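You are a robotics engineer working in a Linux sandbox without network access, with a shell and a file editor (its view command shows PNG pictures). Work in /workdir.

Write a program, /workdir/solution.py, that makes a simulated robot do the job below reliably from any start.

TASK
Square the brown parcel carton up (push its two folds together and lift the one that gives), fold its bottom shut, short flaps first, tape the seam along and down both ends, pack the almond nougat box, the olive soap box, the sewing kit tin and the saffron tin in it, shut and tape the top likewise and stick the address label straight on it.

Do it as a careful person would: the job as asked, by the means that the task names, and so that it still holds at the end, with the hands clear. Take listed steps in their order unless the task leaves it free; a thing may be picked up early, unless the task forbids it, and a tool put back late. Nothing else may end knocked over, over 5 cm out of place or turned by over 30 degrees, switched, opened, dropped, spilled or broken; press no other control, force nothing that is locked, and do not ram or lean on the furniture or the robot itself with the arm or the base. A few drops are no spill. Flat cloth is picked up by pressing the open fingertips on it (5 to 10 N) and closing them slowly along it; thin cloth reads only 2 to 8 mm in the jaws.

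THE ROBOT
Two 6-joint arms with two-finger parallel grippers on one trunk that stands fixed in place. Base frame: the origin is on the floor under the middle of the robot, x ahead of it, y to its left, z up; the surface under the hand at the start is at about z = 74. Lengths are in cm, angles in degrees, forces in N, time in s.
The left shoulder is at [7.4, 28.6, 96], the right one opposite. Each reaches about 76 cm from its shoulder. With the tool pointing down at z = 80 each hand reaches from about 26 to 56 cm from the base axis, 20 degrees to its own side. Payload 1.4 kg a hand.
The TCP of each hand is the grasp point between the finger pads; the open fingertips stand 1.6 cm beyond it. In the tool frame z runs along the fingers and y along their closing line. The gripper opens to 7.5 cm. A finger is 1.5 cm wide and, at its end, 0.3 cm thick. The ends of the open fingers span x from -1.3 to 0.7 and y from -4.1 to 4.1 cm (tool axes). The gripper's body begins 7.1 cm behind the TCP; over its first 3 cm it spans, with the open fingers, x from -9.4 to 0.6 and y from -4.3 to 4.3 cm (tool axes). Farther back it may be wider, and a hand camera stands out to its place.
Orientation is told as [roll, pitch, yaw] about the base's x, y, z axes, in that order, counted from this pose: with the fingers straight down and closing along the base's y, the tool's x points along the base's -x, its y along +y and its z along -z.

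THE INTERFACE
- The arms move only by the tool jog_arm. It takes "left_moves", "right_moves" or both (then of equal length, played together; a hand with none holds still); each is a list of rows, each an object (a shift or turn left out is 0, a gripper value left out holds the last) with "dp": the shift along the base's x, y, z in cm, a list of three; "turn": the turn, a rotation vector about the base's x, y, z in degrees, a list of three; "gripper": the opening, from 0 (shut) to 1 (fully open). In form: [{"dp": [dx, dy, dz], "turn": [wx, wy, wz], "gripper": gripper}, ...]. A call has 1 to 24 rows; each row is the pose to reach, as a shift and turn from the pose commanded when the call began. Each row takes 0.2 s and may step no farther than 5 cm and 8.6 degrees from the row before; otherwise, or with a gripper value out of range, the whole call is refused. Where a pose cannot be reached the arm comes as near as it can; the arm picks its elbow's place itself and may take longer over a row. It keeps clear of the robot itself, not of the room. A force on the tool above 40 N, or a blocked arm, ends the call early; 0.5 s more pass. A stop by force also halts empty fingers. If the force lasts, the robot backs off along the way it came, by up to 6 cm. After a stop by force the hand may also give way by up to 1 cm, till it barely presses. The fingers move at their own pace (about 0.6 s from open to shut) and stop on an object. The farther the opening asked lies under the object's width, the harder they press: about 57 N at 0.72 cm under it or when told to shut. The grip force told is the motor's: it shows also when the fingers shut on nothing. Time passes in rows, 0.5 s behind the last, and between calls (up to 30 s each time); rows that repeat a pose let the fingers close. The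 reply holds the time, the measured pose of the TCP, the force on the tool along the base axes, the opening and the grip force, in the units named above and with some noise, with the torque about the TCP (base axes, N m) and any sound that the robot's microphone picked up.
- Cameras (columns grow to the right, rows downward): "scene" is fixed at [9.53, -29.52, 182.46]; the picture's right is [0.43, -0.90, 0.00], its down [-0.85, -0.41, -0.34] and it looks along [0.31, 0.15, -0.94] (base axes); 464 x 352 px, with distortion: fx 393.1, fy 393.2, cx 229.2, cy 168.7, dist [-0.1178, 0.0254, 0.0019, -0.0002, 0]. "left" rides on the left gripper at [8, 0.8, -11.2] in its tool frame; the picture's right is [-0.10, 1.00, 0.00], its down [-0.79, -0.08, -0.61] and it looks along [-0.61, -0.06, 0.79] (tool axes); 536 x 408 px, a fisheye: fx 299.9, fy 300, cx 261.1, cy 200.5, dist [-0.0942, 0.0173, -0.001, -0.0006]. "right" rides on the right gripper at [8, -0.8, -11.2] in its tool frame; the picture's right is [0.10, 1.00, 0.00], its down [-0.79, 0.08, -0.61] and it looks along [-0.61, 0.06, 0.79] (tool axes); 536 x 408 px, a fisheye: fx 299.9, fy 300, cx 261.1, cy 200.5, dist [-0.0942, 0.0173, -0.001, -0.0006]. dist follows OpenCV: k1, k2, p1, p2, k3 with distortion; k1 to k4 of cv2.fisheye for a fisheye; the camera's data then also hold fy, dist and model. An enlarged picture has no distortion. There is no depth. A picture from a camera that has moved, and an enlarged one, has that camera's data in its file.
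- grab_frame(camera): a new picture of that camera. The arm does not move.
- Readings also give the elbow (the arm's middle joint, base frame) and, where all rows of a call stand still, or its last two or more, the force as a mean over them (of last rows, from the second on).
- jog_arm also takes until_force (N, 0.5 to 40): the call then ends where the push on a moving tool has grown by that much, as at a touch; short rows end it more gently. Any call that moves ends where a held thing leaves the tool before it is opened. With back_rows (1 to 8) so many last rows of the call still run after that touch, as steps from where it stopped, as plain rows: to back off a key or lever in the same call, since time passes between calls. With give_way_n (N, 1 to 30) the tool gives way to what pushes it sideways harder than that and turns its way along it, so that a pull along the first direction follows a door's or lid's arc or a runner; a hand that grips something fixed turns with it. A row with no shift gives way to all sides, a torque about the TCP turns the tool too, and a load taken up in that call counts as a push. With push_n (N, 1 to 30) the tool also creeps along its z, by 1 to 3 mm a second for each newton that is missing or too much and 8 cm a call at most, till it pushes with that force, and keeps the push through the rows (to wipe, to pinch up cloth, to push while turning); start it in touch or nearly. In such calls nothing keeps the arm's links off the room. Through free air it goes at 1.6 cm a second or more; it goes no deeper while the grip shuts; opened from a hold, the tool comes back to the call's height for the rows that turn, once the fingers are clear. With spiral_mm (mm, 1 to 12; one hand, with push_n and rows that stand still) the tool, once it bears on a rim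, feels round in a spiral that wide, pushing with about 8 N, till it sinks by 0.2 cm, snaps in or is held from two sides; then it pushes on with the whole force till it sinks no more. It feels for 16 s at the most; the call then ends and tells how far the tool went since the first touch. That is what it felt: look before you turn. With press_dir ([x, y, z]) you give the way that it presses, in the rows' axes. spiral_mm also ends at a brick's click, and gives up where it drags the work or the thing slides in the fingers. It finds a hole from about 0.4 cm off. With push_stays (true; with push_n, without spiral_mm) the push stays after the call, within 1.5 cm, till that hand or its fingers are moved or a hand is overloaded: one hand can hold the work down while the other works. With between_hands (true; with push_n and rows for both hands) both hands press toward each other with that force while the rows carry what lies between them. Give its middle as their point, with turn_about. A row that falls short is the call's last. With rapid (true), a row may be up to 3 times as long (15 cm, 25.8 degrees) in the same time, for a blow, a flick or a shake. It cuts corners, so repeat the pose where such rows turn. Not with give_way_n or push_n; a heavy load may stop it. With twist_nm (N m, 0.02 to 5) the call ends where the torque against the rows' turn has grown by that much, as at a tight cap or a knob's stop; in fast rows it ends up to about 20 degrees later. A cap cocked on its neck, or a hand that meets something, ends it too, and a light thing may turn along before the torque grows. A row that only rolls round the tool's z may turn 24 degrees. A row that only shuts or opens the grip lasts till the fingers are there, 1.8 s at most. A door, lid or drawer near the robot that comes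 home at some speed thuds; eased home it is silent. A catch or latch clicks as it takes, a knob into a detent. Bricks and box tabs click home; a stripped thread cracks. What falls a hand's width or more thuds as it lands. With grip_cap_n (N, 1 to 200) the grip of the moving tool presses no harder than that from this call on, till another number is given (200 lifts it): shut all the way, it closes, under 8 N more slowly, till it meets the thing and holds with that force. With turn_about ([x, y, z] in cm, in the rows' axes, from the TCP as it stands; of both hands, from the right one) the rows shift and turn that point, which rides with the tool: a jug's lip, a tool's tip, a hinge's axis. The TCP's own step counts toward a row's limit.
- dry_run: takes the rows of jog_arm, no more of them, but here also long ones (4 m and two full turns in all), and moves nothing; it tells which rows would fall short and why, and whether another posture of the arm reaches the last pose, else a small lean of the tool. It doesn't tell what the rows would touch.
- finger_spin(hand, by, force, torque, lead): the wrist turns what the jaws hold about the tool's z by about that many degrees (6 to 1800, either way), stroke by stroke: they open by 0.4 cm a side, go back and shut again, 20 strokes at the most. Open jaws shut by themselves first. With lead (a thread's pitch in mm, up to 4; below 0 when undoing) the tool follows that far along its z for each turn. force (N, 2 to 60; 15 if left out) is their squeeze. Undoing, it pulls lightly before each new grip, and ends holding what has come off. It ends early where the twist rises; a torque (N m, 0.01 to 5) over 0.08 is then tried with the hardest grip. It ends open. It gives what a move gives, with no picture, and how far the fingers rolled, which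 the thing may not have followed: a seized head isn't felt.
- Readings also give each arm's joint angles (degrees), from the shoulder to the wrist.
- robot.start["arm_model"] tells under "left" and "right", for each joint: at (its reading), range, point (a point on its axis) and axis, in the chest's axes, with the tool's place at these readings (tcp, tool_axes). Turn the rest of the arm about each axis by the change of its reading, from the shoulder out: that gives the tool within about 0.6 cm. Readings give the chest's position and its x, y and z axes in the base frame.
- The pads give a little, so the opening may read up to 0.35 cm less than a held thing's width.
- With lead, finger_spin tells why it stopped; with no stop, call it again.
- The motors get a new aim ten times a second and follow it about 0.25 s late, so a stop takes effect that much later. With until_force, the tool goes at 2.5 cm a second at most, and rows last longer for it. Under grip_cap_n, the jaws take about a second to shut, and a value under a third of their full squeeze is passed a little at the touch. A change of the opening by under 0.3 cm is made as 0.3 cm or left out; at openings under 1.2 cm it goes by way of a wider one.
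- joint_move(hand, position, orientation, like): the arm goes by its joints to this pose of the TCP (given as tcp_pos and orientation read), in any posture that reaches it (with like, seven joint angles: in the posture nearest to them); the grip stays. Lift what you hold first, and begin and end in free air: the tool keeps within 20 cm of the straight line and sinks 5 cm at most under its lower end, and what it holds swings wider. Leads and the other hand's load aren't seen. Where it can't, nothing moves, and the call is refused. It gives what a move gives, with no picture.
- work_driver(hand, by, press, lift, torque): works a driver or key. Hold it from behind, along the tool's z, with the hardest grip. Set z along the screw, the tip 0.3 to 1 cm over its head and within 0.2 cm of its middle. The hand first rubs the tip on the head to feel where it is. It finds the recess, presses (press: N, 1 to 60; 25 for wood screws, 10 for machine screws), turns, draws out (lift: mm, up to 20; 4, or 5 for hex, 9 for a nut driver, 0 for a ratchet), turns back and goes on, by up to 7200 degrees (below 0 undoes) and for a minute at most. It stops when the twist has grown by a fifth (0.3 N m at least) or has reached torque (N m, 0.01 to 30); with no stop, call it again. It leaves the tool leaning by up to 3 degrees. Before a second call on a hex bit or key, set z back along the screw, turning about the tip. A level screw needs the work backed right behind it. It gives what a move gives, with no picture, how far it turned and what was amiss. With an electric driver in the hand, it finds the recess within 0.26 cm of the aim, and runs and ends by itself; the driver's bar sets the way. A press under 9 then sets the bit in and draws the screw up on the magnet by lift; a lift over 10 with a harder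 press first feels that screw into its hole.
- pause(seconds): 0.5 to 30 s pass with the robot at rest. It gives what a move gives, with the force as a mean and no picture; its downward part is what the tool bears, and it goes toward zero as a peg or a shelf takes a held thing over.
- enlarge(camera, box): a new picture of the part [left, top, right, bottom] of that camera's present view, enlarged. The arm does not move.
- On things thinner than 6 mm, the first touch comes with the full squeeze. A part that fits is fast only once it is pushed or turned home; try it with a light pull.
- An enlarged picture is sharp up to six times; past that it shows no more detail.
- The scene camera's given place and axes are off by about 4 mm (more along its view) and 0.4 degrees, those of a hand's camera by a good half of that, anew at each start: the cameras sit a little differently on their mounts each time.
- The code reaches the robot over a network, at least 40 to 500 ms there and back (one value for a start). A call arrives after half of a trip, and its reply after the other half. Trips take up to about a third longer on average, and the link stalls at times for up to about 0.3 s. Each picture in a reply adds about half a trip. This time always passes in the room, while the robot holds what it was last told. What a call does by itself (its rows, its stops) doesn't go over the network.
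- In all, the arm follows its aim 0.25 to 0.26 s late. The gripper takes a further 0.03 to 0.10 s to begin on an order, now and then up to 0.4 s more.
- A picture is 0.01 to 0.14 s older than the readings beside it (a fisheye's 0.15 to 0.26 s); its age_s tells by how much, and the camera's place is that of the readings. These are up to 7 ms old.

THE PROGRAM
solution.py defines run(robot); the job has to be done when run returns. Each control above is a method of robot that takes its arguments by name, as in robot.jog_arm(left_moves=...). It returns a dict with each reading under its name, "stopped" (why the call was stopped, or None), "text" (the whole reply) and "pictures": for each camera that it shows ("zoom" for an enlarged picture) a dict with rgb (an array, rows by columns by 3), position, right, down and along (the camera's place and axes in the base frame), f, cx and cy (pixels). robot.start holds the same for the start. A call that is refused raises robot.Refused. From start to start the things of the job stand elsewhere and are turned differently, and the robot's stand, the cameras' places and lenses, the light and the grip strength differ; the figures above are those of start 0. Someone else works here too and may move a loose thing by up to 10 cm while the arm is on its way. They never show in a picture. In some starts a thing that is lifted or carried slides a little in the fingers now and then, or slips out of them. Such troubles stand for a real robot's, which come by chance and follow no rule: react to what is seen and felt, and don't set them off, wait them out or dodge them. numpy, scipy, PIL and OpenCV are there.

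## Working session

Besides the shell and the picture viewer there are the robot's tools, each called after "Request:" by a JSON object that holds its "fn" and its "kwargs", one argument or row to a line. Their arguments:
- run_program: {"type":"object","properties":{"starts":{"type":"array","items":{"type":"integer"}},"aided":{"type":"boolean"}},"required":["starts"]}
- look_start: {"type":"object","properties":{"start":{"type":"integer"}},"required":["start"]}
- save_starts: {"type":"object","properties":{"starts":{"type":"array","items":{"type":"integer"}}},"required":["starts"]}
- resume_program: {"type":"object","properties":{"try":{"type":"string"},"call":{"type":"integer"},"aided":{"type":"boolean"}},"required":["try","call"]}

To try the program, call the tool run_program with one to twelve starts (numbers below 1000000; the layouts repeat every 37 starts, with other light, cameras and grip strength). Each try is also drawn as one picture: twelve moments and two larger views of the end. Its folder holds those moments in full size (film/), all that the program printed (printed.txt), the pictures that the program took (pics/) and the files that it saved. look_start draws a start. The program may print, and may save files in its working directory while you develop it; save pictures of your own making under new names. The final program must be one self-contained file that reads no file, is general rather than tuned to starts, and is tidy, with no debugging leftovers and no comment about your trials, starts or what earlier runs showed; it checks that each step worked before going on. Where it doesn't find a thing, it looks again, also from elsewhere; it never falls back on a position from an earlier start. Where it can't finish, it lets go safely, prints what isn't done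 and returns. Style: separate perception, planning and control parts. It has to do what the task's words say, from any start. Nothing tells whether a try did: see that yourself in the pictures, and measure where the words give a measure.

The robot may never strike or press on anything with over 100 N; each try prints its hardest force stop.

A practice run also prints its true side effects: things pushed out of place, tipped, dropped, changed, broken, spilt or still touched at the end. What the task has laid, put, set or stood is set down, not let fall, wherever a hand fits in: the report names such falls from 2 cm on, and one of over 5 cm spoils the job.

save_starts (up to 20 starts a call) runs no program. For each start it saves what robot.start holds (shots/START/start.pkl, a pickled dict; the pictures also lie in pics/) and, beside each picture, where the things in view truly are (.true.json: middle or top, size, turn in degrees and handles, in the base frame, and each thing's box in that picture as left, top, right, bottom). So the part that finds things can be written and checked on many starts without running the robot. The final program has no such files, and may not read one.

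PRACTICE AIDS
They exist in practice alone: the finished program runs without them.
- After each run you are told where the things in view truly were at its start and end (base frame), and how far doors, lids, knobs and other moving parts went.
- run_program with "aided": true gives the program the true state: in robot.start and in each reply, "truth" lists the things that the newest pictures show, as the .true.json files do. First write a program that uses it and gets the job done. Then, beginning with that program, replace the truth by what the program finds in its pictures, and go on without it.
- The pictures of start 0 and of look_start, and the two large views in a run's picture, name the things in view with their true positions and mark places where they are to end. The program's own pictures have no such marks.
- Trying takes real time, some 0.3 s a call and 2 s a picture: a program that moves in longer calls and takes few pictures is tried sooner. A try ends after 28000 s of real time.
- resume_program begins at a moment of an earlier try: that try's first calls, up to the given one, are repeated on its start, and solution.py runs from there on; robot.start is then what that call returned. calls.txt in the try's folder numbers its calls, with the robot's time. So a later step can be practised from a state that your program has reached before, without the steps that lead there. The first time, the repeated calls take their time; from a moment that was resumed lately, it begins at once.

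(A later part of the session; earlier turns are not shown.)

View /workdir/runs/143_start41/film.png

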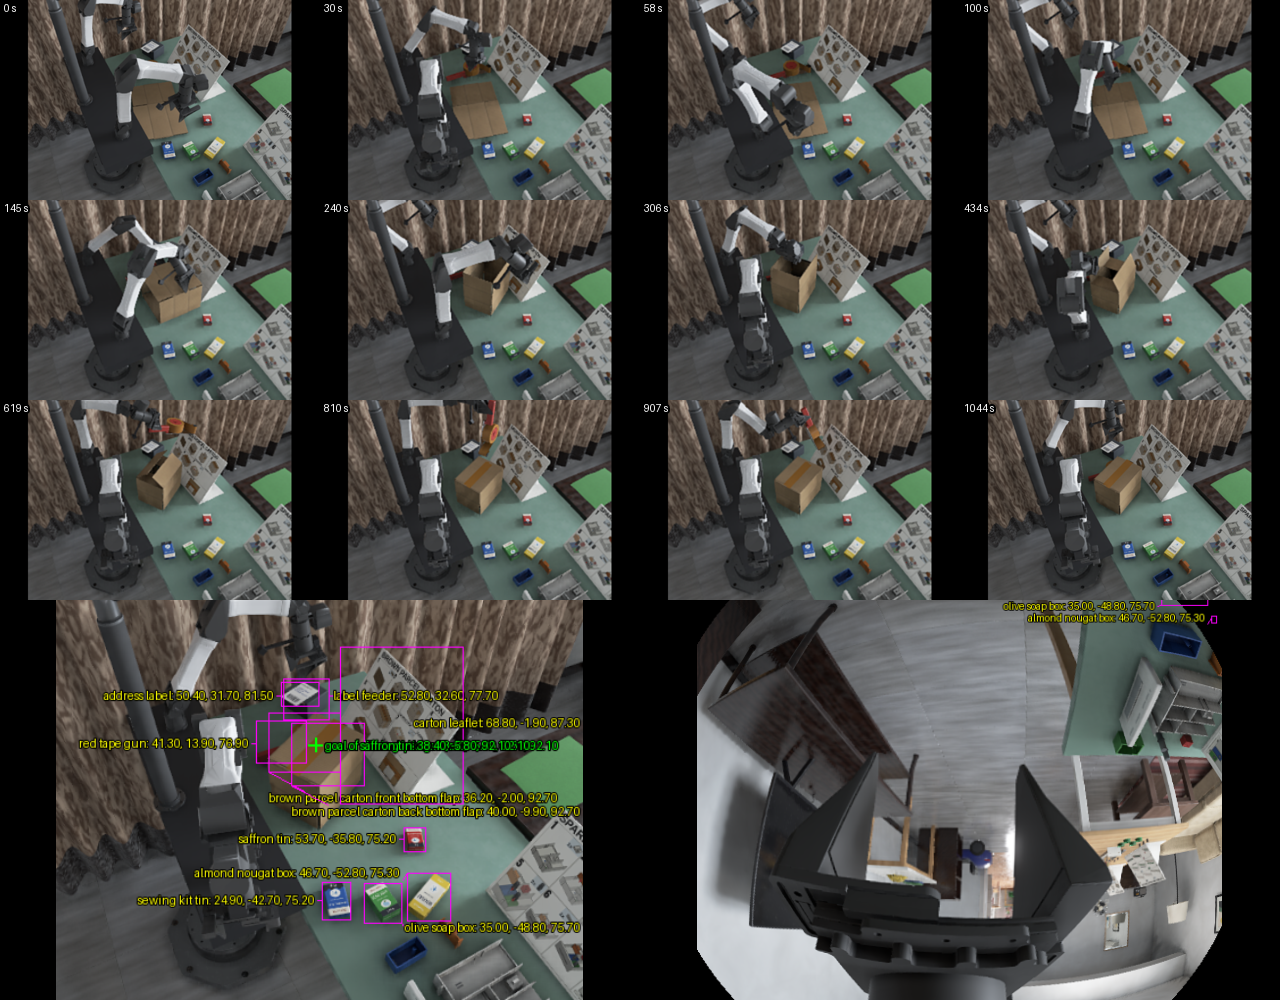

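```bash
cd /workdir && wc -l prog/*.py && cat prog/g_job.py
```

```text
   219 prog/a_geom.py
   134 prog/b_things.py
   549 prog/c_see.py
   192 prog/d_plan.py
   498 prog/d_strokes.py
   173 prog/e_control.py
   244 prog/f_eyes.py
   649 prog/g_job.py
    28 prog/h_main.py
  2686 total


# ======================================================================================
# The job, step by step
# ======================================================================================

# --------------------------------------------------------------------------------------
# Squaring up
# --------------------------------------------------------------------------------------

def pop(arms, eyes, place, firmness):
    """Push the folds together, lift the right one and push on till the carton gives. Returns its left fold, or None."""
    room = arms.room
    stays = False
    for attempt in range(4):
        flat = room.poses["flat"]
        offset = plan_fold_hold(room, flat)
        arms.travel(beside_folds(flat, offset, 7), grip=dict.fromkeys(HANDS, 0))
        if stays or attempt == 3:
            break
        stays = eyes.flat_stays()
    yaw, left, place = yaw_of(flat[:3, 0]), apply(flat, (offset, FLAT / 2, 0)), place + offset * EX
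    clear = left + max(TRUNK_FRONT + 2 - apply(flat, (-WALL / 2 - FLAP, -FLAT / 2, 0))[0], 0) * flat[:3, 0]

    def held(share, force, lift, leans, first=clear):
        turned, at = yaw * (1 - share), first + share * (place - first)
        return squeezing(at, at + FLAT * unit(FLAT * heading(turned - 90) + lift * EZ), force, turned, leans, (2, 2 * (lift == 0)))

    arms.move(together([beside_folds(flat, offset, z) for z in (1.5, 0.7, 0, -0.7)]), step=1.5)
    slope = 14 + 4 * firmness
    for way in ([held(0, 0, 0, (0, 0), left), held(0, 9, 0, (0, 4), left)], [held(0, 9, 0, (0, 8)), held(0, 9, 3, (0, slope))],
                [held(share, 9, 7, (29 * share ** 2, slope)) for share in (0, 0.25, 0.5, 0.75, 1)]):
        arms.move(together(way), step=1.5, turn=4.0)
        if abs(arms.span() - FLAT) > 3:
            bears = arms.aim["right"][1, 3] - arms.at("right")[1, 3] > 0.9 and arms.fingertip("right")[2] > TABLE + 2
            return vec(*arms.fingertip("left")[:2], TABLE) if bears and abs(yaw) < 8 and 34 < arms.span() < FLAT else None
    widest = arms.span() + 0.06 * 9
    for force, leans in ((14, (33, 6)), (17, (38, -2)), (20, (42, -8)), (23, (45, -12)), (26, (47, -15)), (29, (49, -18)), (32, (51, -18))):
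        stop = arms.move(together([held(1, force, 7.5, leans)]), step=2.0, turn=5.0, hold=0)
        width = arms.span() + 0.06 * force
        if stop or arms.span() < 36:
            break
        if width < widest - 0.6:
            return place
        widest = max(widest, width)
    return None


def press_over(arms, left, first, seconds):
    """Press the tube's corner well past square and hold it there, since the creases spring back."""
    arms.move({"right": [unfolding(left, angle, 0)["right"] for angle in range(first, 151, 5)]}, step=2)
    arms.wait(seconds)
    back = [unfolding(left, angle, 0)["right"] for angle in range(140, 79, -10)]
    arms.move({"right": back + [shifted(back[-1], (0, -8, 6))]}, step=2)


def square_up(arms, eyes):
    room = arms.room
    start, end = squaring_places(room)
    for attempt in range(4):
        left = pop(arms, eyes, start, attempt)
        if left is not None:
            break
        arms.move({hand: [shifted(arms.at(hand), 5 * EZ)] for hand in HANDS})
        eyes.flat()
    else:
        raise Failure("the flat carton does not give")
    room.take("flat")
    forces = [(28, 18), (33, 10), (40, 6), (50, 4)] + [(angle, 3 if angle < 90 else 1.5) for angle in range(55, 101, 5)]
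    shift = vec(np.clip(left[0], end[0] - 3, end[0] + 3), *end[1:]) - left
    arms.move(together([unfolding(left + np.clip((angle - 50) / 45, 0, 1) * shift, angle, force) for angle, force in forces]), step=2)
    left = left + shift
    off = shifted(arms.aim["left"], (0, 4, 2))
    arms.move({"left": [off, shifted(off, (-2, 5, 8)), pose((34, end[1] + 24, 97), down(0, 0, -20))]}, hold=0)
    press_over(arms, left, 105, 25)
    room.carton = Carton((end[0], end[1] - LONG / 2, 0, 0))
    for attempt in range(3):
        eyes.carton()
        corner = 90 - room.carton.skew
        if corner > 89.5 or attempt == 2:
            break
        left = vec(*room.carton.place[:2], TABLE) + (LONG + SHORT * cosd(corner)) / 2 * EY
        arms.travel({"right": shifted(unfolding(left, corner, 0)["right"], (0, -5, 3))})
        press_over(arms, left, int(corner), 45)
    if not 80 < corner < 105:
        raise Failure("the carton does not stay square")


# --------------------------------------------------------------------------------------
# Moving the carton
# --------------------------------------------------------------------------------------

def carry(arms, place):
    """Pinch the far flap, raise the carton by it if it lies, and stand it at this place."""
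    room, lying = arms.room, arms.room.carton.place[3] < 45
    cartons = glide(room.carton, place, 10 if lying else 5)
    before, *way, after = plan_carry(room, cartons)
    lifted = [arms.bearing("right", shifted(T, 0.8 * EZ), [(1.2 * EZ, carton.T[:3, 3])]) for T, carton in zip(way, cartons)]
    arms.travel({"right": before}, grip={"right": 6.0})
    arms.move({"right": way[:1]}, step=1.5)
    if lying:
        arms.grip("right", 0, 4, hold=6)
        if arms.opening("right") < 0.15:
            arms.grip("right", 6.0)
            arms.move({"right": [before]})
            return
        arms.move({"right": lifted[1:4]}, step=1.2, turn=4.0)
    arms.grip("right", 0, 35, hold=5)
    arms.move({"right": lifted[3 * lying:]}, step=2.0, turn=4.0)
    arms.move({"right": [shifted(way[-1], -0.3 * EZ)]}, step=0.6)
    room.carton = cartons[-1]
    arms.grip("right", 3.5)
    arms.move({"right": [after]})


def stand_at(arms, eyes, place, leeway=1.0):
    for attempt in range(4):
        astray = arms.room.carton.place - place
        if max(np.hypot(*astray[:2]), abs(astray[2]) / 2) < leeway + 0.5 * attempt and astray[3] == 0:
            return
        carry(arms, place - (attempt > 0) * 0.5 * np.clip(astray, -3, 3) * (1, 1, 1, 0))
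        eyes.carton()
    if arms.room.carton.place[3] < 45:
        raise Failure("the carton does not stand up")


def swing_over(arms, aside):
    """Lift the carton between two fingertips, this far off its middle, so that it swings over; set it down on its side."""
    room, first = arms.room, arms.room.carton
    last = Carton(first.place * (1, 1, 0.5, 0) + (4, 0, 0, 0), 0, 90)
    last = last.moved(free_place(room, last, 2.5))
    start, end = apply(first.T, (-aside, 0, 0.2)), apply(last.T, (aside, 0, -0.2))
    aloft = vec(*end[:2], TABLE + 21)
    hold = plan_end_holds(room, [(start, first), (aloft, last), (end, last)])
    arms.travel(hold(start, first.yaw, 0, 3), grip=dict.fromkeys(HANDS, 0))
    arms.move(together([hold(start, first.yaw, force) for force in (0, 7, 15)] + [hold(start + 1.5 * EZ, first.yaw, 15)]),
              step=1.0, turn=3, grip_cap_n=200)
    if abs(arms.span() - LONG) > 2:
        arms.move(together([hold(start, first.yaw, 0), hold(start, first.yaw, 0, 4)]), step=1.2, turn=3)
    else:
        arms.move(together([hold(aloft + 0.7 * (start - aloft) * (1, 1, 0), first.yaw, 15), hold(aloft, last.yaw, 15)]), step=1.2, hold=3)
        arms.move(together([hold(end + 3 * EZ, last.yaw, 15), hold(end, last.yaw, 15)]), step=1.0)
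        arms.move(together([hold(end, last.yaw, 0), hold(end, last.yaw, 0, 3)]), step=1.2, turn=3)
        room.carton = last


def lay_down(arms, eyes):
    for aside in (5.0, 4.5, 5.5, 5.0):
        swing_over(arms, aside)
        if not eyes.bottom_up(eyes.carton()) and arms.room.carton.lower:
            return
        settle(arms, eyes, 1.5)
    raise Failure("the carton does not swing over")


def slide(arms, eyes, place):
    """Slide the carton, once it is stiff, to this place between two fingertips."""
    room = arms.room
    stations = [(apply(carton.T, (0, 0, 1.5)), carton) for carton in glide(room.carton, place, 5)]
    hold, way = plan_end_holds(room, stations[::2]), [(middle, carton.yaw) for middle, carton in stations]
    arms.travel(hold(*way[0], 0, 3), grip=dict.fromkeys(HANDS, 0))
    arms.move(together([hold(*way[0], 0)] + [hold(*station, 9) for station in way]), step=1.2, turn=3, hold=2, grip_cap_n=200)
    arms.move(together([hold(*way[-1], 0), hold(*way[-1], 0, 3)]), step=1.2, turn=3)
    room.carton = room.carton.moved(place)
    eyes.carton()


def settle(arms, eyes, leeway):
    """Slide the carton back to the work spot if it has strayed and has less room where it is."""
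    room = arms.room
    spot, spares = work_spot(room, room.carton.lower), Workplace(room, room.carton.lower).spares
    for attempt in range(2):
        astray = room.carton.place - spot
        cramped = min(spares(room.carton.place)) < min(*spares(spot), 1.0) - leeway / 2
        if max(np.hypot(*astray[:2]), abs(astray[2]) / 2.5) < (1 + attempt / 2) * leeway * (1 if cramped else 2.5):
            return
        slide(arms, eyes, spot)


def turn_parcel(arms, eyes):
    """Slide the parcel round till its seam runs across."""
    room = arms.room
    for attempt in range(2):
        if abs(room.carton.yaw) > 12:
            slide(arms, eyes, free_place(room, room.carton.moved(room.carton.place * (1, 1, 0, 1)), 4) + (0, 0, 5, 0))


# --------------------------------------------------------------------------------------
# Folding
# --------------------------------------------------------------------------------------

SHORT_FLAPS, LONG_FLAPS = dict(left="left", right="right"), dict(left="near", right="far")
OUTSIDE, TWISTED, SPRING_BACK = -27, 50, 0.6
SHORT_REST, LONG_REST = 95, 53  # the angles to which folded flaps spring back


class Folding:
    """Bends two opposite flaps in, one with each hand."""

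    def __init__(self, arms, sides, last):
        self.arms, self.sides, self.carton = arms, sides, arms.room.carton
        self.rests = {hand: self.carton.upper[side] or -5 for hand, side in sides.items()}
        first = OUTSIDE + max(0, min(self.rests.values()))
        self.styles = plan_creasing(arms.room, sides, first, last)
        arms.travel({hand: self.bending(hand, first) for hand in HANDS}, grip=dict.fromkeys(HANDS, 0))

    def bending(self, hand, angle):
        side = self.sides[hand]
        return creasing(self.carton, hand, side, self.styles[hand], angle, crease_force(side, angle, self.rests[hand]))

    def backed(self, hand, angle):
        """Commands with which one hand bends its flap and the other takes that push up, low on its own."""
        backer = other(hand)
        push = crease_force(self.sides[hand], angle, self.rests[hand]) * cosd(angle)
        stands = self.rests[backer] + 1.5 * push
        return {hand: self.bending(hand, angle),
                backer: creasing(self.carton, backer, self.sides[backer], self.styles[backer], stands, push / cosd(stands), True)}

    def break_creases(self):
        for hand in HANDS[::-1]:
            angles = [angle for angle in (-18, -5, 4, 12, 20, 30, 40, 50, 60) if angle > self.rests[hand] - 16]
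            self.arms.move(together([self.backed(hand, angle) for angle in angles]), step=1.2, turn=4.0)
            self.rests[hand] = 30
            self.arms.move(together([self.backed(hand, angle) for angle in (45, 30, 20)]), step=1.5, turn=4.0, hold=0)

    def bend(self, first, last, hands=HANDS):
        self.arms.move({hand: [self.bending(hand, angle) for angle in range(first, last + 1, 10)] for hand in hands},
                       step=1.2, turn=4.0)
        self.carton.upper.update({self.sides[hand]: last for hand in hands})

    def let_go(self, rest, hands=HANDS):
        self.rests.update(dict.fromkeys(hands, rest))
        ways = {hand: [self.bending(hand, angle) for angle in range(self.carton.upper[self.sides[hand]] - 10, rest - 26, -10)]
                for hand in hands}
        self.arms.move({hand: way + [shifted(way[-1], 3 * EZ)] for hand, way in ways.items()}, step=2.5)
        self.carton.upper.update({self.sides[hand]: rest for hand in hands})


def fold_long_flaps(arms, eyes):
    for attempt in range(3):
        settle(arms, eyes, 1.5)
        folding = Folding(arms, LONG_FLAPS, 100)
        folding.bend(20, 100)
        arms.wait(8)
        folding.let_go(LONG_REST)
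        if eyes.flaps_stay(("near", "far"), LONG_REST):
            return settle(arms, eyes, 1.0)
    raise Failure("the long flaps do not stay folded")


def twist_in(arms, eyes, hand, side, last):
    """Pinch a flap and turn it in till its crease has given. Unlike a push, that neither shifts nor flattens the carton."""
    room, torque = arms.room, 2.25 * (LONG + SHORT - SIDES[side][1])
    for deeper in (0, 1, 1.5):
        carton = room.carton
        grip = plan_twisting(room, hand, side, last, arms.body(other(hand)).at(arms.at(other(hand))))
        grip = (*grip[:2], grip[2] - deeper, grip[3])
        arms.travel({hand: twisting(carton, hand, side, grip, 0, off=6)}, grip={hand: 4.5})
        arms.move({hand: [twisting(carton, hand, side, grip, 0)]}, step=1.5)
        arms.grip(hand, 0, 200, hold=4)
        pinched = arms.holds(hand, CARD)
        if pinched:
            arms.move({hand: [twisting(carton, hand, side, grip, angle, torque) for angle in np.linspace(10, last, 5)]}, step=1.2, turn=4.0, hold=8)
            pinched, carton.upper[side] = arms.holds(hand, CARD), round(SPRING_BACK * last)
            arms.move({hand: [twisting(carton, hand, side, grip, carton.upper[side])]}, step=1.2, turn=4.0)
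        arms.grip(hand, 2.5)
        arms.move({hand: [twisting(carton, hand, side, grip, carton.upper[side], off=6)]})
        if pinched:
            return
        carton.upper[side] = 0
        eyes.carton(hand)
    raise Failure(f"the {side} flap slips from the fingers")


def start_short_flaps(arms, eyes):
    for side in ("right", "left"):
        twist_in(arms, eyes, "left", side, 45)
        eyes.carton()
    if arms.room.carton.lower:
        settle(arms, eyes, 1.5)
    folding = Folding(arms, SHORT_FLAPS, 140)
    folding.break_creases()
    return folding


def fold_bottom(arms, eyes):
    stand_at(arms, eyes, work_spot(arms.room, 0), 2.5)
    folding = start_short_flaps(arms, eyes)
    for attempt in range(3):
        folding.bend(20, 140)
        arms.wait(8)
        folding.let_go(SHORT_REST)
        if eyes.flaps_stay(("left", "right"), SHORT_REST):
            break
        folding = Folding(arms, SHORT_FLAPS, 140)
    else:
        raise Failure("the short flaps do not stay folded")
    for side in ("far", "near"):
        twist_in(arms, eyes, "right", side, TWISTED)
        eyes.carton()
    fold_long_flaps(arms, eyes)


def fold_top(arms, eyes):
    """The goods keep the left short flap from being folded over, so a finger holds it under the long ones."""
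    room = arms.room
    eyes.carton()
    folding = start_short_flaps(arms, eyes)
< truncated lines 320-345 >
...       arms.travel({hand: above}, grip={hand: opening})
        seen = eyes.close_look(hand, name)
        if seen is None and confirmed:
            return above, at
        if seen is None:
            arms.park()
            confirmed = np.less(apart(expected, eyes.find(name)), (1.5, 8)).all()
        elif np.less(apart(expected, seen), (1.5, 8)).all():
            return seen @ inv(expected) @ above, seen @ inv(expected) @ at
    raise Failure(f"the {name} does not stay in sight")


def pick(arms, eyes, hand, name, plan, opening, width, force):
    """Close a hand on a thing, which may be moved up to the last. Returns the poses above it and at it."""
    for attempt in range(5):
        above, at = hover(arms, eyes, hand, name, plan, opening)
        expected = arms.room.poses[name]
        arms.move({hand: [above, at]}, step=1.5, hold=2, until_force=20)
        seen = eyes.close_look(hand, name)
        slack = (opening - width) / 2 + 0.3
        if arms.at(hand)[2, 3] < at[2, 3] + 0.9 and (seen is None or np.less(apart(expected, seen), (1 + slack, 14)).all()):
            arms.grip(hand, 0, force, hold=5)
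            if arms.holds(hand, width):
                arms.room.put(name, expected)
                return above, at
            arms.grip(hand, opening)
        arms.move({hand: [above]})
    raise Failure(f"the {name} does not come into the hand")


def take_gun(arms, eyes):
    """Take the gun lightly by the end of its handle, let it swing down as the hand tips up, and clamp it. Returns the grip."""
    room = arms.room

    def plan():
        return [at_handle(apply(room.poses["gun"], (-10.3, HANDLE[1], up)), yaw_of(room.poses["gun"][:3, 0])) for up in (7, 0)]

    arms.park("right")
    x, y, _ = pick(arms, eyes, "left", "gun", plan, 5.5, HANDLE_WIDTH, 15)[1][:3, 3]
    lay = room.take("gun")
    if room.gun_home is None or apart(lay, room.gun_home)[0] > 5:
        room.gun_home = lay
    way = [at_handle(vec(x + share * (54 - x), y, z), yaw_of(lay[:3, 0]), lean, force) for share, z, lean, force in
           ((0, 82, 0, 2), (0.1, 91, 10, 2), (0.3, 99, 30, 3), (0.5, 106, 55, 4), (0.8, 111, 90, 4), (1, 116, 118, 4))]
    arms.move({"left": way[:3]}, step=1.5, turn=4)
    arms.carrying("left", weight=(GUN_WEIGHT, np.zeros(3)))
    arms.move({"left": way[3:]}, step=1.5, turn=4, hold=3)
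    arms.grip("left", 0, 200, hold=3)
    if not arms.holds("left", HANDLE_WIDTH):
        arms.carrying("left")
        room.put("gun", lay)
        return None
    grip = eyes.gun_grip(UPRIGHT_GRIP, 5)
    arms.carrying("left", placed(inv(grip), GUN_BODY), (GUN_WEIGHT, apply(inv(grip), GUN_MIDDLE)))
    return grip


def return_gun(arms, eyes, grip):
    """Let the gun swing part of the way back in the fingers, stand its nose on the table and lay it down."""
    home = arms.room.gun_home
    yaw, nose = yaw_of(home[:3, 0]), apply(home, (15.3, 0, -GUN_HEIGHT / 2))
    y = apply(home, HANDLE)[1]

    def hanging(x, z, lean):
        return at_handle(vec(x, y, z), yaw, lean, GUN_WEIGHT)

    def lowering(tilt, lean, force, up=0.0):
        return at_handle(apply(turn_about(nose, home[:3, 1], tilt), handle) + up * EZ, yaw, lean, force)

    arms.travel({"left": pose((52, y, 114), down(yaw, 95))})
    arms.carrying("left")
    arms.grip("left", 0, 15, hold=3)
    arms.move({"left": [hanging(48, 108, 60)]}, step=1.5, turn=4, hold=0)
    for force in (15, 11, 8):
        arms.move({"left": [hanging(45, 106, 28)]}, step=1.5, turn=4, hold=3, grip={"left": 0}, grip_cap_n=force)
        arms.grip("left", 0, 200, hold=3)
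        grip = eyes.gun_grip(pose(grip[:3, 3], rot(EY, 38)), 14)
        bend = 180 - rotvec(grip[:3, :3])[1]
        if bend < 151:
            break
    handle, tilt = apply(home, (grip[0, 3] - 0.5, HANDLE[1], 0)), np.clip(bend - 74, 60, 70)
    arms.move({"left": [lowering(tilt, bend - tilt, 6, 5), lowering(tilt, bend - tilt, 1)]}, step=1.5, turn=4, hold=2)
    arms.move({"left": [lowering(54, bend - tilt - 10, -1), lowering(45, 45, -1)]}, step=1.5, turn=4, grip={"left": 0}, grip_cap_n=18)
    arms.move({"left": [lowering(tilt, lean, 0) for tilt, lean in ((35, 24), (25, 8), (12, 0), (0, 0))]}, step=1.5, turn=4, hold=2)
    arms.grip("left", 5.5)
    arms.move({"left": [at_handle(handle + 8 * EZ, yaw)]})
    arms.room.put("gun", home)


class Taping:
    """Runs the gun in the left hand along the seam while the right hand holds the carton."""

    def __init__(self, arms, eyes, grip):
        self.arms, self.eyes, self.carton = arms, eyes, arms.room.carton
        self.grip, self.aside = grip, 0.0
        self.across, self.ahead = self.carton.T[:3, 0], -self.carton.T[:3, 1]

    def astray(self, station):
        """From where the roller should be to where it is, by the arm's readings."""
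        return apply(self.arms.at("left") @ inv(self.grip), ROLLER) - apply(seam_station(self.carton, *station)[0], ROLLER)

    def roll(self, stations, **options):
        way = [shifted(rolling(self.carton, self.grip, *station), self.aside * self.across) for station in stations]
        self.arms.move({"left": way}, **{"step": 1.0, "turn": 4.0, "hold": 0, **options})
        return self.astray(stations[-1])

    def lay(self, stations, **options):
        """Roll on, steering back to the seam."""
        astray = self.roll(stations, **options)
        if np.linalg.norm(astray) > 3.5:
            raise Failure("the tape gun has left the seam")
        self.aside -= 0.7 * astray @ self.across
        return astray

    def line_up(self, station, bias=0.0):
        for attempt in range(3):
            beside = self.roll([station], step=1.5, hold=1) @ self.across - bias
            if abs(beside) < 0.25:
                break
            self.aside -= beside

    def sight(self, swing, height=None):
        """Learn from the scene camera how far the gun has swung across the seam."""
        seen, tool = self.eyes.sight_roller(self.grip, swing, height), self.arms.at("left")
        if seen is not None:
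            roller = apply(tool @ inv(self.grip), ROLLER)
            lever = np.cross(tool[:3, 1], roller - tool[:3, 3]) @ self.across
            self.grip = self.grip @ pose(R=rot(EY, -math.degrees((seen - roller) @ self.across / lever)))

    def feel(self, station, outward, give):
        """Learn the same from a face that the roller bears on. The arm gives way somewhat more than it reads."""
        error = np.clip(self.astray(station) @ outward + give, -1.5, 1.5)
        self.grip = inv(shifted(self.arms.at("left") @ inv(self.grip), -error * outward)) @ self.arms.at("left")

    def first_wall(self):
        self.roll([ABOVE_FIRST], step=2.0, hold=3)
        self.grip = self.eyes.gun_grip(self.grip, 0.5)
        self.sight(2.5)
        self.line_up(BEFORE_FIRST, 0.3)
        self.roll([ON_FIRST], hold=1)
        self.feel(ON_FIRST, -self.ahead, 0.7)
        self.lay(UP_FIRST_WALL[:1])

    def mount_top(self, farther):
        """Come over the corner and set the roller down just beyond it. Returns whether it stays on top."""
        way, (along, *rest) = UP_FIRST_WALL[1:], ONTO_TOP
        aim = along = along + farther
        for attempt in range(3):
            short = along - aim - self.roll(way + [(aim, *rest, 0, 1.6)], hold=1) @ self.ahead
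            aim, way = aim + short, []
            if abs(short) < 0.4:
                break
        return self.roll([(aim - short, *rest, 6)], hold=1)[2] > -1.8

    def begin(self):
        self.roll([OVER_FIRST], step=2.5, hold=2)
        self.sight(5)
        for farther in (0, 0.7, 1.4):
            self.first_wall()
            if self.mount_top(farther):
                return
        raise Failure("the roller does not get onto the carton")

    def last_wall(self):
        self.feel(SECOND_HALF[-1], EZ, 0.35)
        self.roll(OFF_TOP)
        self.line_up(BEFORE_LAST)
        self.lay(DOWN_LAST_WALL)
        self.roll(CUT, step=2)

    def run(self):
        arms, carton = self.arms, self.carton
        arms.travel({"left": seam_station(carton, *OVER_FIRST)[0] @ self.grip})
        seam, edge = plan_taping(arms.room, carton.shut(), self.grip)
        arms.travel({"right": seam_hold(carton, *seam, 0, 8.5)}, grip={"right": 7.5})
        arms.move({"right": [seam_hold(carton, *seam, force, off) for force, off in ((0, 5), (8, 3.5), (12, 0))]}, step=1.2)
        arms.room.carton = carton.shut()
        self.begin()
        self.lay([MIDWAY])
        self.feel(MIDWAY, EZ, 0.35)
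        arms.move({"right": [seam_hold(carton, *seam, 0, 0), seam_hold(carton, *seam, 0, 3)]}, step=2, hold=0)
        arms.move({"right": [edge_hold(carton, *edge, force, off) for force, off in ((0, 3), (0, 0), (12, 0))]}, step=2, grip={"right": 0})
        for station in SECOND_HALF:
            self.sight(2.5, carton.T[2, 3] + TOP + ROLLER_RADIUS)
            self.lay([station])
        self.last_wall()

    def withdraw(self):
        """Raise the roller from wherever it is, bring the gun back over the carton and take the right hand away."""
        arms = self.arms
        gun = inv(self.carton.T) @ arms.at("left") @ inv(self.grip)
        (_, y, z), tilt = apply(gun, ROLLER), math.degrees(math.asin(gun[1, 0]))
        if z < TOP + 6:
            self.roll([(-y, 0, ON_TOP, share * tilt, 0, height) for share, height in ((0.7, max(z - TOP, 0) + 1), (0.3, 8))], step=2)
        self.roll([WITHDRAWN], step=3)
        arms.move({"right": [shifted(arms.at("right"), up * EZ) for up in (0.5, 4.5)]})
        arms.park("right")


def tape_seam(arms, eyes):
    for attempt in range(3):
        grip = take_gun(arms, eyes)
        if grip is None:
            continue
        taping = Taping(arms, eyes, grip)
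        try:
            taping.run()
        except Failure as trouble:
            print("Taping broke off:", trouble)
        taping.withdraw()
        if arms.holds("left", HANDLE_WIDTH):
            return_gun(arms, eyes, taping.grip)
        arms.carrying("left")
        taped = eyes.taped()
        arms.park()
        eyes.find("gun")
        if taped:
            return
        settle(arms, eyes, 1.0)
    raise Failure("the tape does not cover the seam")


def back_off(arms):
    """Lift both hands from whatever they touch."""
    for hand in HANDS[::-1]:
        arms.move({hand: [arms.bearing(hand, shifted(arms.at(hand), up * EZ)) for up in (0, 8)]}, step=1.5)
    arms.park("right")


# --------------------------------------------------------------------------------------
# Packing and labelling
# --------------------------------------------------------------------------------------

def turn_over(arms, eyes):
    lay_down(arms, eyes)
    stand_at(arms, eyes, work_spot(arms.room, 90), 6)
    settle(arms, eyes, 1.0)


def pack(arms, eyes, name):
    room, (width, length, _) = arms.room, GOODS[name]
    for attempt in range(3):
        above, at = pick(arms, eyes, "right", name, lambda: plan_fetching(room, name), 7.5, width, 14)
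        arms.carrying("right", placed(inv(at) @ room.take(name), np.array([(0, y, 0, width / 2) for y in (1 - length / 2, 0, length / 2 - 1)])))
        stow = stowing(room.carton, *SLOTS[name])
        arms.move({"right": [above]}, step=1.5)
        if arms.holds("right", width):
            arms.travel({"right": stow[0]})
        if arms.holds("right", width):
            arms.move({"right": stow[1:]}, step=1.5, hold=2)
            arms.grip("right", width + 1.1)
            arms.carrying("right")
            arms.move({"right": stow[-2::-1]}, step=2)
            if eyes.packed(name) or not eyes.astray(name):
                return
        else:
            arms.carrying("right")
            if not eyes.astray(name):
                arms.travel({"right": stow[0]}, grip={"right": 7.5})
                if eyes.packed(name):
                    return
                eyes.find(name)
    raise Failure(f"the {name} does not get into the carton")


def take_label(arms, eyes):
    """Peel the label off its feeder and hold it over the parcel. Returns its place there, and the grip and tilt for laying it."""
    room = arms.room
    for attempt in range(3):
        arms.travel({"left": plan_viewing(room, "left", room.poses["label"][:3, 3], 22)}, grip={"left": 4.5})
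        if eyes.close_look("left", "label") is None:
            arms.park()
            eyes.find("label")
            continue
        label = room.poses["label"]
        grip, tilt, (side, *lay) = plan_labelling(room)
        pinch = shifted(label_grip(label, *grip, *tilt), 0.9 * EZ + 0.5 * attempt * label[:3, 0])
        arms.travel({"left": shifted(pinch, -4 * label[:3, 0])})
        arms.move({"left": [pinch]}, step=1, hold=2)
        arms.grip("left", 0, 200, hold=4)
        arms.move({"left": [shifted(pinch, up * EZ - back * label[:3, 0]) for up, back in ((1.5, 1), (5, 1), (11, 0))]}, step=0.8)
        place = label_place(room.carton, side)
        arms.travel({"left": laying(place, *grip, *lay, 10)})
        motion = eyes.held_label(shifted(place, arms.fingertip("left") - apply(place, (1.5 - LABEL[0] / 2, 0, 0))))
        if motion is not None:
            return place, inv(motion) @ place, (*grip, *lay)
        if not eyes.shows("label"):
            return place, place, (*grip, *lay)
    raise Failure("the label does not come off its feeder")


def stick_label(arms, eyes):
    room = arms.room
    turn_parcel(arms, eyes)
    arms.park("right")
    place, aim, hold = take_label(arms, eyes)
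    R = plan_smoothing(room, place, arms.body("left").at(laying(aim, *hold, 1.2)))
    arms.travel({"right": smoothing(place, R, 9, 0, 0, 6)}, grip={"right": 0})
    arms.move({"left": [laying(aim, *hold, height) for height in (10, 7, 5.5, 4, 2.5, 1.2)]}, step=0.5, hold=2)
    arms.move({"right": [smoothing(place, R, 3.5, 0, *press) for press in ((0, 3), (0, 0), (6, 0))]}, step=1.5)
    arms.grip("left", 0.9)
    arms.move({"left": [shifted(arms.aim["left"], up * EZ - back * place[:3, 0]) for up, back in ((0, 4), (5, 7))]}, step=0.7)
    arms.park("left")
    spots = [(0, 0), (-4.2, 0), (-4.2, 2.6), (0, 2.6), (4.2, 2.6), (4.2, -2.6), (0, -2.6), (-4.2, -2.6)]
    arms.move({"right": [smoothing(place, R, 3.5, 0, 0, 2)] + [
        smoothing(place, R, *spot, *press) for spot in spots for press in ((0, 2), (0, 0), (6, 0), (6, 0), (0, 0), (0, 2))]}, step=1.5)
    eyes.carton()
    stuck = eyes.stuck_label(place)
    if stuck is None or abs(wrap(yaw_of(stuck[:3, 0]) - room.carton.yaw, 90)) > 8:
        raise Failure("the label does not lie straight on the parcel")


STEPS = [("look the table over", lambda arms, eyes: eyes.survey()), ("square the carton up", square_up),
         ("fold the bottom shut", fold_bottom), ("tape the bottom", tape_seam), ("turn the carton over", turn_over),
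         *[(f"pack the {name}", lambda arms, eyes, name=name: pack(arms, eyes, name)) for name in GOODS],
         ("fold the top shut", fold_top), ("tape the top", tape_seam), ("stick the label on", stick_label)]
```

```bash
cd /workdir && sed -n 316,350p prog/g_job.py && cat prog/f_eyes.py
```

```text
        eyes.carton("right")
        twist_in(arms, eyes, "right", side, TWISTED)
    free = shifted(holding(room.carton, style), 2 * EZ)
    arms.move({"left": [free, shifted(free, 4 * EZ + 3 * room.carton.outward("left"))]}, step=2)
    room.carton.upper["left"] = 90
    eyes.carton()
    fold_long_flaps(arms, eyes)


# --------------------------------------------------------------------------------------
# Taping
# --------------------------------------------------------------------------------------

def hover(arms, eyes, hand, name, plan, opening):
    """Bring a hand over a thing and look at it, from there or else from afar, till the thing is where it was thought to be."""
    confirmed = False
    for attempt in range(6):
        expected, (above, at) = arms.room.poses[name], plan()
        arms.travel({hand: above}, grip={hand: opening})
        seen = eyes.close_look(hand, name)
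        if seen is None and confirmed:
            return above, at
        if seen is None:
            arms.park()
            confirmed = np.less(apart(expected, eyes.find(name)), (1.5, 8)).all()
        elif np.less(apart(expected, seen), (1.5, 8)).all():
            return seen @ inv(expected) @ above, seen @ inv(expected) @ at
    raise Failure(f"the {name} does not stay in sight")


def pick(arms, eyes, hand, name, plan, opening, width, force):
    """Close a hand on a thing, which may be moved up to the last. Returns the poses above it and at it."""
    for attempt in range(5):
        above, at = hover(arms, eyes, hand, name, plan, opening)
        expected = arms.room.poses[name]


# ======================================================================================
# Looking: which pictures are taken, and what the room's record learns from them
# ======================================================================================

# The hand that handles each thing, the middle of the part of the table where it is sought, and that part's reach
HAUNTS = {"gun": ("left", (50, 27), (18, 16)), "label": ("left", (48, 45), (18, 14)), "flat": ("right", (42, -8), (16, 22)),
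          **dict.fromkeys(GOODS, ("right", (46, -35), (28, 28)))}


class Eyes:
    """Takes pictures and keeps the room's record in step with what they show."""

    def __init__(self, arms):
        self.arms, self.room = arms, arms.room
        self.greys, self.mounts = {}, dict.fromkeys(("scene", *HANDS), pose())
        self.scene = self.look("scene")

    def prepared(self, camera, name):
        if name in HANDS:
            camera.T = self.arms.at(name) @ inv(self.arms.reading(name)) @ camera.T @ self.mounts[name]
        else:
            camera.T = self.mounts[name] @ camera.T
        if name not in self.greys:
            self.greys[name] = grey_of(camera)
        camera.grey = self.greys[name]
        camera.hide(TRUNK)
        for hand in HANDS:
            camera.hide(limbs(hand, self.arms.at(hand), self.arms.opening(hand))[:3 if hand == name else None])
        return camera

    def look(self, name):
        return self.prepared(self.arms.look(name), name)

    def zoom(self, points, spare):
        """An enlarged scene picture of these points and of so many pixels around them."""
        pixels, size = self.scene.project(points), vec(*self.scene.rgb.shape[1::-1])
        box = *np.clip(pixels.min(axis=0) - spare, 0, size - 40), *np.clip(pixels.max(axis=0) + spare, 40, size)
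        return self.prepared(self.arms.enlarge("scene", box), "scene")

    def look_at(self, hand, target, distance, *view):
        self.arms.travel({hand: plan_viewing(self.room, hand, target, distance, *view)}, grip={hand: 7.5})
        return self.look(hand)

    def note(self, name, T):
        if T is not None:
            self.room.put(name, T)
        return T

    # The things on the table

    def haunt(self, name):
        _, middle, reach = HAUNTS[name]
        if name == "label" and "gun" in self.room.poses:
            middle, reach = self.room.poses["gun"][:2, 3] + (-2, 16), (14, 8)
        return level(*middle, TABLE, 0), reach

    def find(self, name, camera=None):
        """Seek a thing with the scene camera and, failing that, with a hand's camera from several places."""
        hand, (near, reach) = HAUNTS[name][0], self.haunt(name)
        camera = camera or self.zoom(apply(near, rectangle(*2 * vec(*reach) + np.abs(LOOKS[name].parts).max())), 8)
        found = spot_thing(camera, name, near, reach)
        if found is not None:
            return self.note(name, found)
        for shift in ((0, 0), *CORNERS / 2):
            target = near[:3, 3] + (*np.multiply(shift, reach), 3)
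            found = spot_thing(self.look_at(hand, target, 30), name, pose(target), (14, 14))
            if found is not None:
                return self.note(name, found)
        raise Failure(f"the {name} is nowhere to be seen")

    def bounds(self, camera):
        room = self.room
        beside = room.poses["gun"][1, 3] if "gun" in room.poses else 22
        room.near_edge, foot, end = find_bounds(camera, beside)
        room.things["leaflet"] = leaflet_blocks(foot, end)
        room.things["wall"] = [span((-40, beside + 25, 60), (120, 100, 170))]

    def survey(self):
        """Find the bounds of the workplace and all the things, from behind arms that hide as little as may be."""
        arms, room = self.arms, self.room
        for name in ("gun", "label"):
            self.note(name, spot_thing(self.scene, name, *self.haunt(name)))
        self.bounds(self.scene)
        arms.rests = {hand: plan_rest(room, hand, self.scene.T[:3, 3]) for hand in HANDS}
        arms.park()
        self.find("flat")
        self.calibrate()
        whole = self.look("scene")
        self.find("gun")
        self.bounds(whole)
        self.find("label")
        self.goods(GOODS)

    def goods(self, names):
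        """Find these goods, and whatever else stands among them."""
        near, reach = self.haunt(NOUGAT)
        camera = self.zoom(apply(near, rectangle(*2 * vec(*reach))), 8)
        for name in names:
            self.find(name, camera)
        known = [apply(T, LOOKS[name].parts) for name, T in self.room.poses.items() if name in (*GOODS, "flat") and name in self.room.things]
        self.room.things["clutter"] = find_clutter(camera, np.vstack(known))

    def calibrate(self):
        """Learn how the arms and the cameras are off, from many views of the flat carton while it lies still."""
        arms, room = self.arms, self.room
        for attempt in range(3):
            flat, views = self.flat(), []
            for hand in HANDS:
                for T in plan_inspection(room, hand, arms.body(other(hand)).at(arms.at(other(hand)))):
                    with contextlib.suppress(Failure):
                        arms.travel({hand: T}, grip={hand: 0})
                    arms.wait(0.5)
                    camera = self.look(hand)
                    views.append((hand, arms.reading(hand), camera))
                arms.park()
            if np.less(apart(flat, self.flat()), (0.5, 1.5)).all():
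                biases, mounts, flat, errors = calibrate_arms(views, flat)
                if len(errors) > 300 and np.median(errors) < 0.25:
                    break
        else:
            raise Failure("the cameras do not agree on where the flat carton lies")
        self.mounts = dict(mounts, scene=calibrate_scene(self.zoom(apply(flat, LOOKS["flat"].parts[0]), 20), flat))
        arms.allow_for(biases)
        room.put("flat", flat)

    def flat(self):
        near = self.room.poses["flat"]
        found = spot_thing(self.zoom(apply(near, LOOKS["flat"].parts[0]), 35), "flat", near, (14, 14), 0.5)
        if found is None:
            self.arms.park()
            return self.find("flat")
        return self.note("flat", found)

    def flat_stays(self):
        """Whether what the arms leave in sight of the flat carton is still where it was."""
        near = self.room.poses["flat"]
        camera = self.zoom(apply(near, LOOKS["flat"].parts[0]), 35)
        seen, share, contrast = fit_thing(camera, "flat", seek_thing(camera, "flat", near, (14, 14), 0.5))
        if share < 0.2 or (contrast > 0.4 and np.less(apart(near, seen), (1.0, 3)).all()):
            return True
        self.arms.park()
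        return np.less(apart(near, self.flat()), (1.0, 3)).all()

    def shows(self, name):
        """Whether the scene camera still shows a thing where it was."""
        near = self.room.poses[name]
        return spot_thing(self.zoom(apply(near, rectangle(24, 24)), 4), name, near, (4, 4)) is not None

    def close_look(self, hand, name):
        """The pose of a thing near where it was, as this hand's camera shows it; None if it does not."""
        part = "handle" if name == "gun" else name
        return self.note(name, spot_thing(self.look(hand), part, self.room.poses[name], (12, 12), 0.3, 0.15))

    # The carton

    def carton(self, *hands, loose=()):
        """Park the hands (both, if none is named) and find the carton. The angles of loose flaps are taken as seen.

        Where it stands out poorly from what is behind it, two pictures have to agree."""
        self.arms.park(*hands)
        old, places = self.room.carton, []
        for attempt in range(4):
            camera = (self.zoom(outline(old)[:, :3], (14, 60)[attempt]) if attempt < 2 else
                      self.look_at("right", old.T[:3, 3], 38, (65, 45)[attempt - 2]))
            found, share, contrast = find_carton(camera, old, loose)
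            agrees = any(np.less(apart(found.T, T), (1.0, 4)).all() for T in places)
            if share > 0.4 and contrast > (0.35 if agrees else 0.55):
                self.room.carton = Carton(found.place, {**old.upper, **{side: found.upper[side] for side in loose}}, old.lower, found.skew)
                self.arms.park(*hands)
                return camera
            places.append(found.T)
        raise Failure("the carton is not to be seen as it should be")

    def flaps_stay(self, sides, usual, *hands):
        """Whether these flaps stay folded in about as far as creased ones usually do."""
        self.carton(*hands, loose=sides)
        upper = self.room.carton.upper
        upper.update({side: usual for side in sides if upper[side] > usual - 17})
        return all(upper[side] == usual for side in sides)

    def bottom_up(self, camera):
        """Whether the carton that was to be laid on its side still shows its tape on top."""
        standing = find_carton(camera, Carton((*self.room.carton.place[:3], 90), 90))[0]
        if np.sum(tape_on(camera, standing.T @ level(0, 0, TOP + CARD, 90), 20, 10) > 0.1) > 4:
            self.room.carton = Carton(standing.place, 90)
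            return True
        return False

    def taped(self):
        """Whether tape lies all along the seam and down both ends."""
        camera, carton = self.carton(), self.room.carton
        seam = tape_on(camera, carton.T @ level(0, 0, TOP + CARD, 90), LONG - 1.2, 18)
        if len(seam) and np.any(seam < np.maximum(0.6 * ndimage.median_filter(seam, 7, mode="mirror"), 0.05)):
            return False
        walls = {hand: carton.flap_frame(hand, 0) @ pose((CARD / 2, 0, -2.1), rot(EY, 90)) for hand in HANDS}
        self.arms.travel({hand: plan_viewing(self.room, hand, wall[:3, 3], 24, 40, yaw_of(-wall[:3, 2])) for hand, wall in walls.items()},
                         grip=dict.fromkeys(HANDS, 7.5))
        return all(np.all(tape_on(self.look(hand), wall, 2.6, 1) > 0.04) for hand, wall in walls.items())

    def packed(self, name):
        """Whether the right hand's camera shows this good in the carton."""
        plan = Plan(self.look("right"), self.room.carton.T, (SHORT / 2, LONG / 2), 0.2)
        return np.sum(plan.evidence(**LOOKS[name].colours) > 0.6) * plan.cell ** 2 > 2

    def astray(self, name):
        """Whether the scene camera shows this good on the table."""
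        self.arms.park()
        near, reach = level(44, -15, TABLE, 0), (30, 48)
        camera = self.zoom(apply(near, rectangle(*2 * vec(*reach))), 4)
        camera.hide([corner_balls(*block) for thing in ("gun", *GOODS) for block in self.room.things.get(thing, ())])
        found = spot_thing(camera, name, near, reach)
        if found is None or (np.abs(apply(inv(self.room.carton.T), found[:3, 3])[:2]) < (SHORT / 2, LONG / 2)).all():
            return False
        self.room.put(name, found)
        return True

    # Things in the left hand

    def gun_grip(self, grip, swing):
        """How the gun hangs in the fingers, if it may have slid in this grip and swung by about so many degrees."""
        tool = self.arms.at("left")
        gun, _, contrast = find_gun(self.look("left"), tool, grip, vec(1.5, 0.1, 0.1 + swing / 30, 1, swing, 1))
        seen = inv(gun) @ tool
        return pose((seen[0, 3], *grip[1:3, 3]), rot(EY, rotvec(seen[:3, :3])[1])) if contrast > 0.25 else grip

    def sight_roller(self, grip, swing, height=None):
        """Where the scene camera sees the gun's roller; None if the gun is not well in sight."""
        tool = self.arms.at("left")
        camera = self.zoom(apply(tool @ inv(grip), HELD_GUN.reshape(-1, 3)), 22)
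        gun, share, contrast = find_gun(camera, tool, grip, vec(0.3, 0.5, 0.4, 1.5, swing, 2), height)
        return apply(gun, ROLLER) if share > 0.25 and contrast > 0.25 else None

    def held_label(self, near):
        """The motion from this level pose to the label's in the hand; None if it is not in sight."""
        motion, share, contrast = find_held_label(self.zoom(apply(near, rectangle(22, 22, -3)), 6), near)
        return motion if share > 0.5 and contrast > 0.45 else None

    def stuck_label(self, place):
        """The label's pose on the parcel, near this one; None if it is not there."""
        camera = self.zoom(outline(self.room.carton)[:, :3], 14)
        seen, share, contrast = fit_thing(camera, "stuck", place)
        return place if share < 0.5 else seen if contrast > 0.45 else None
```

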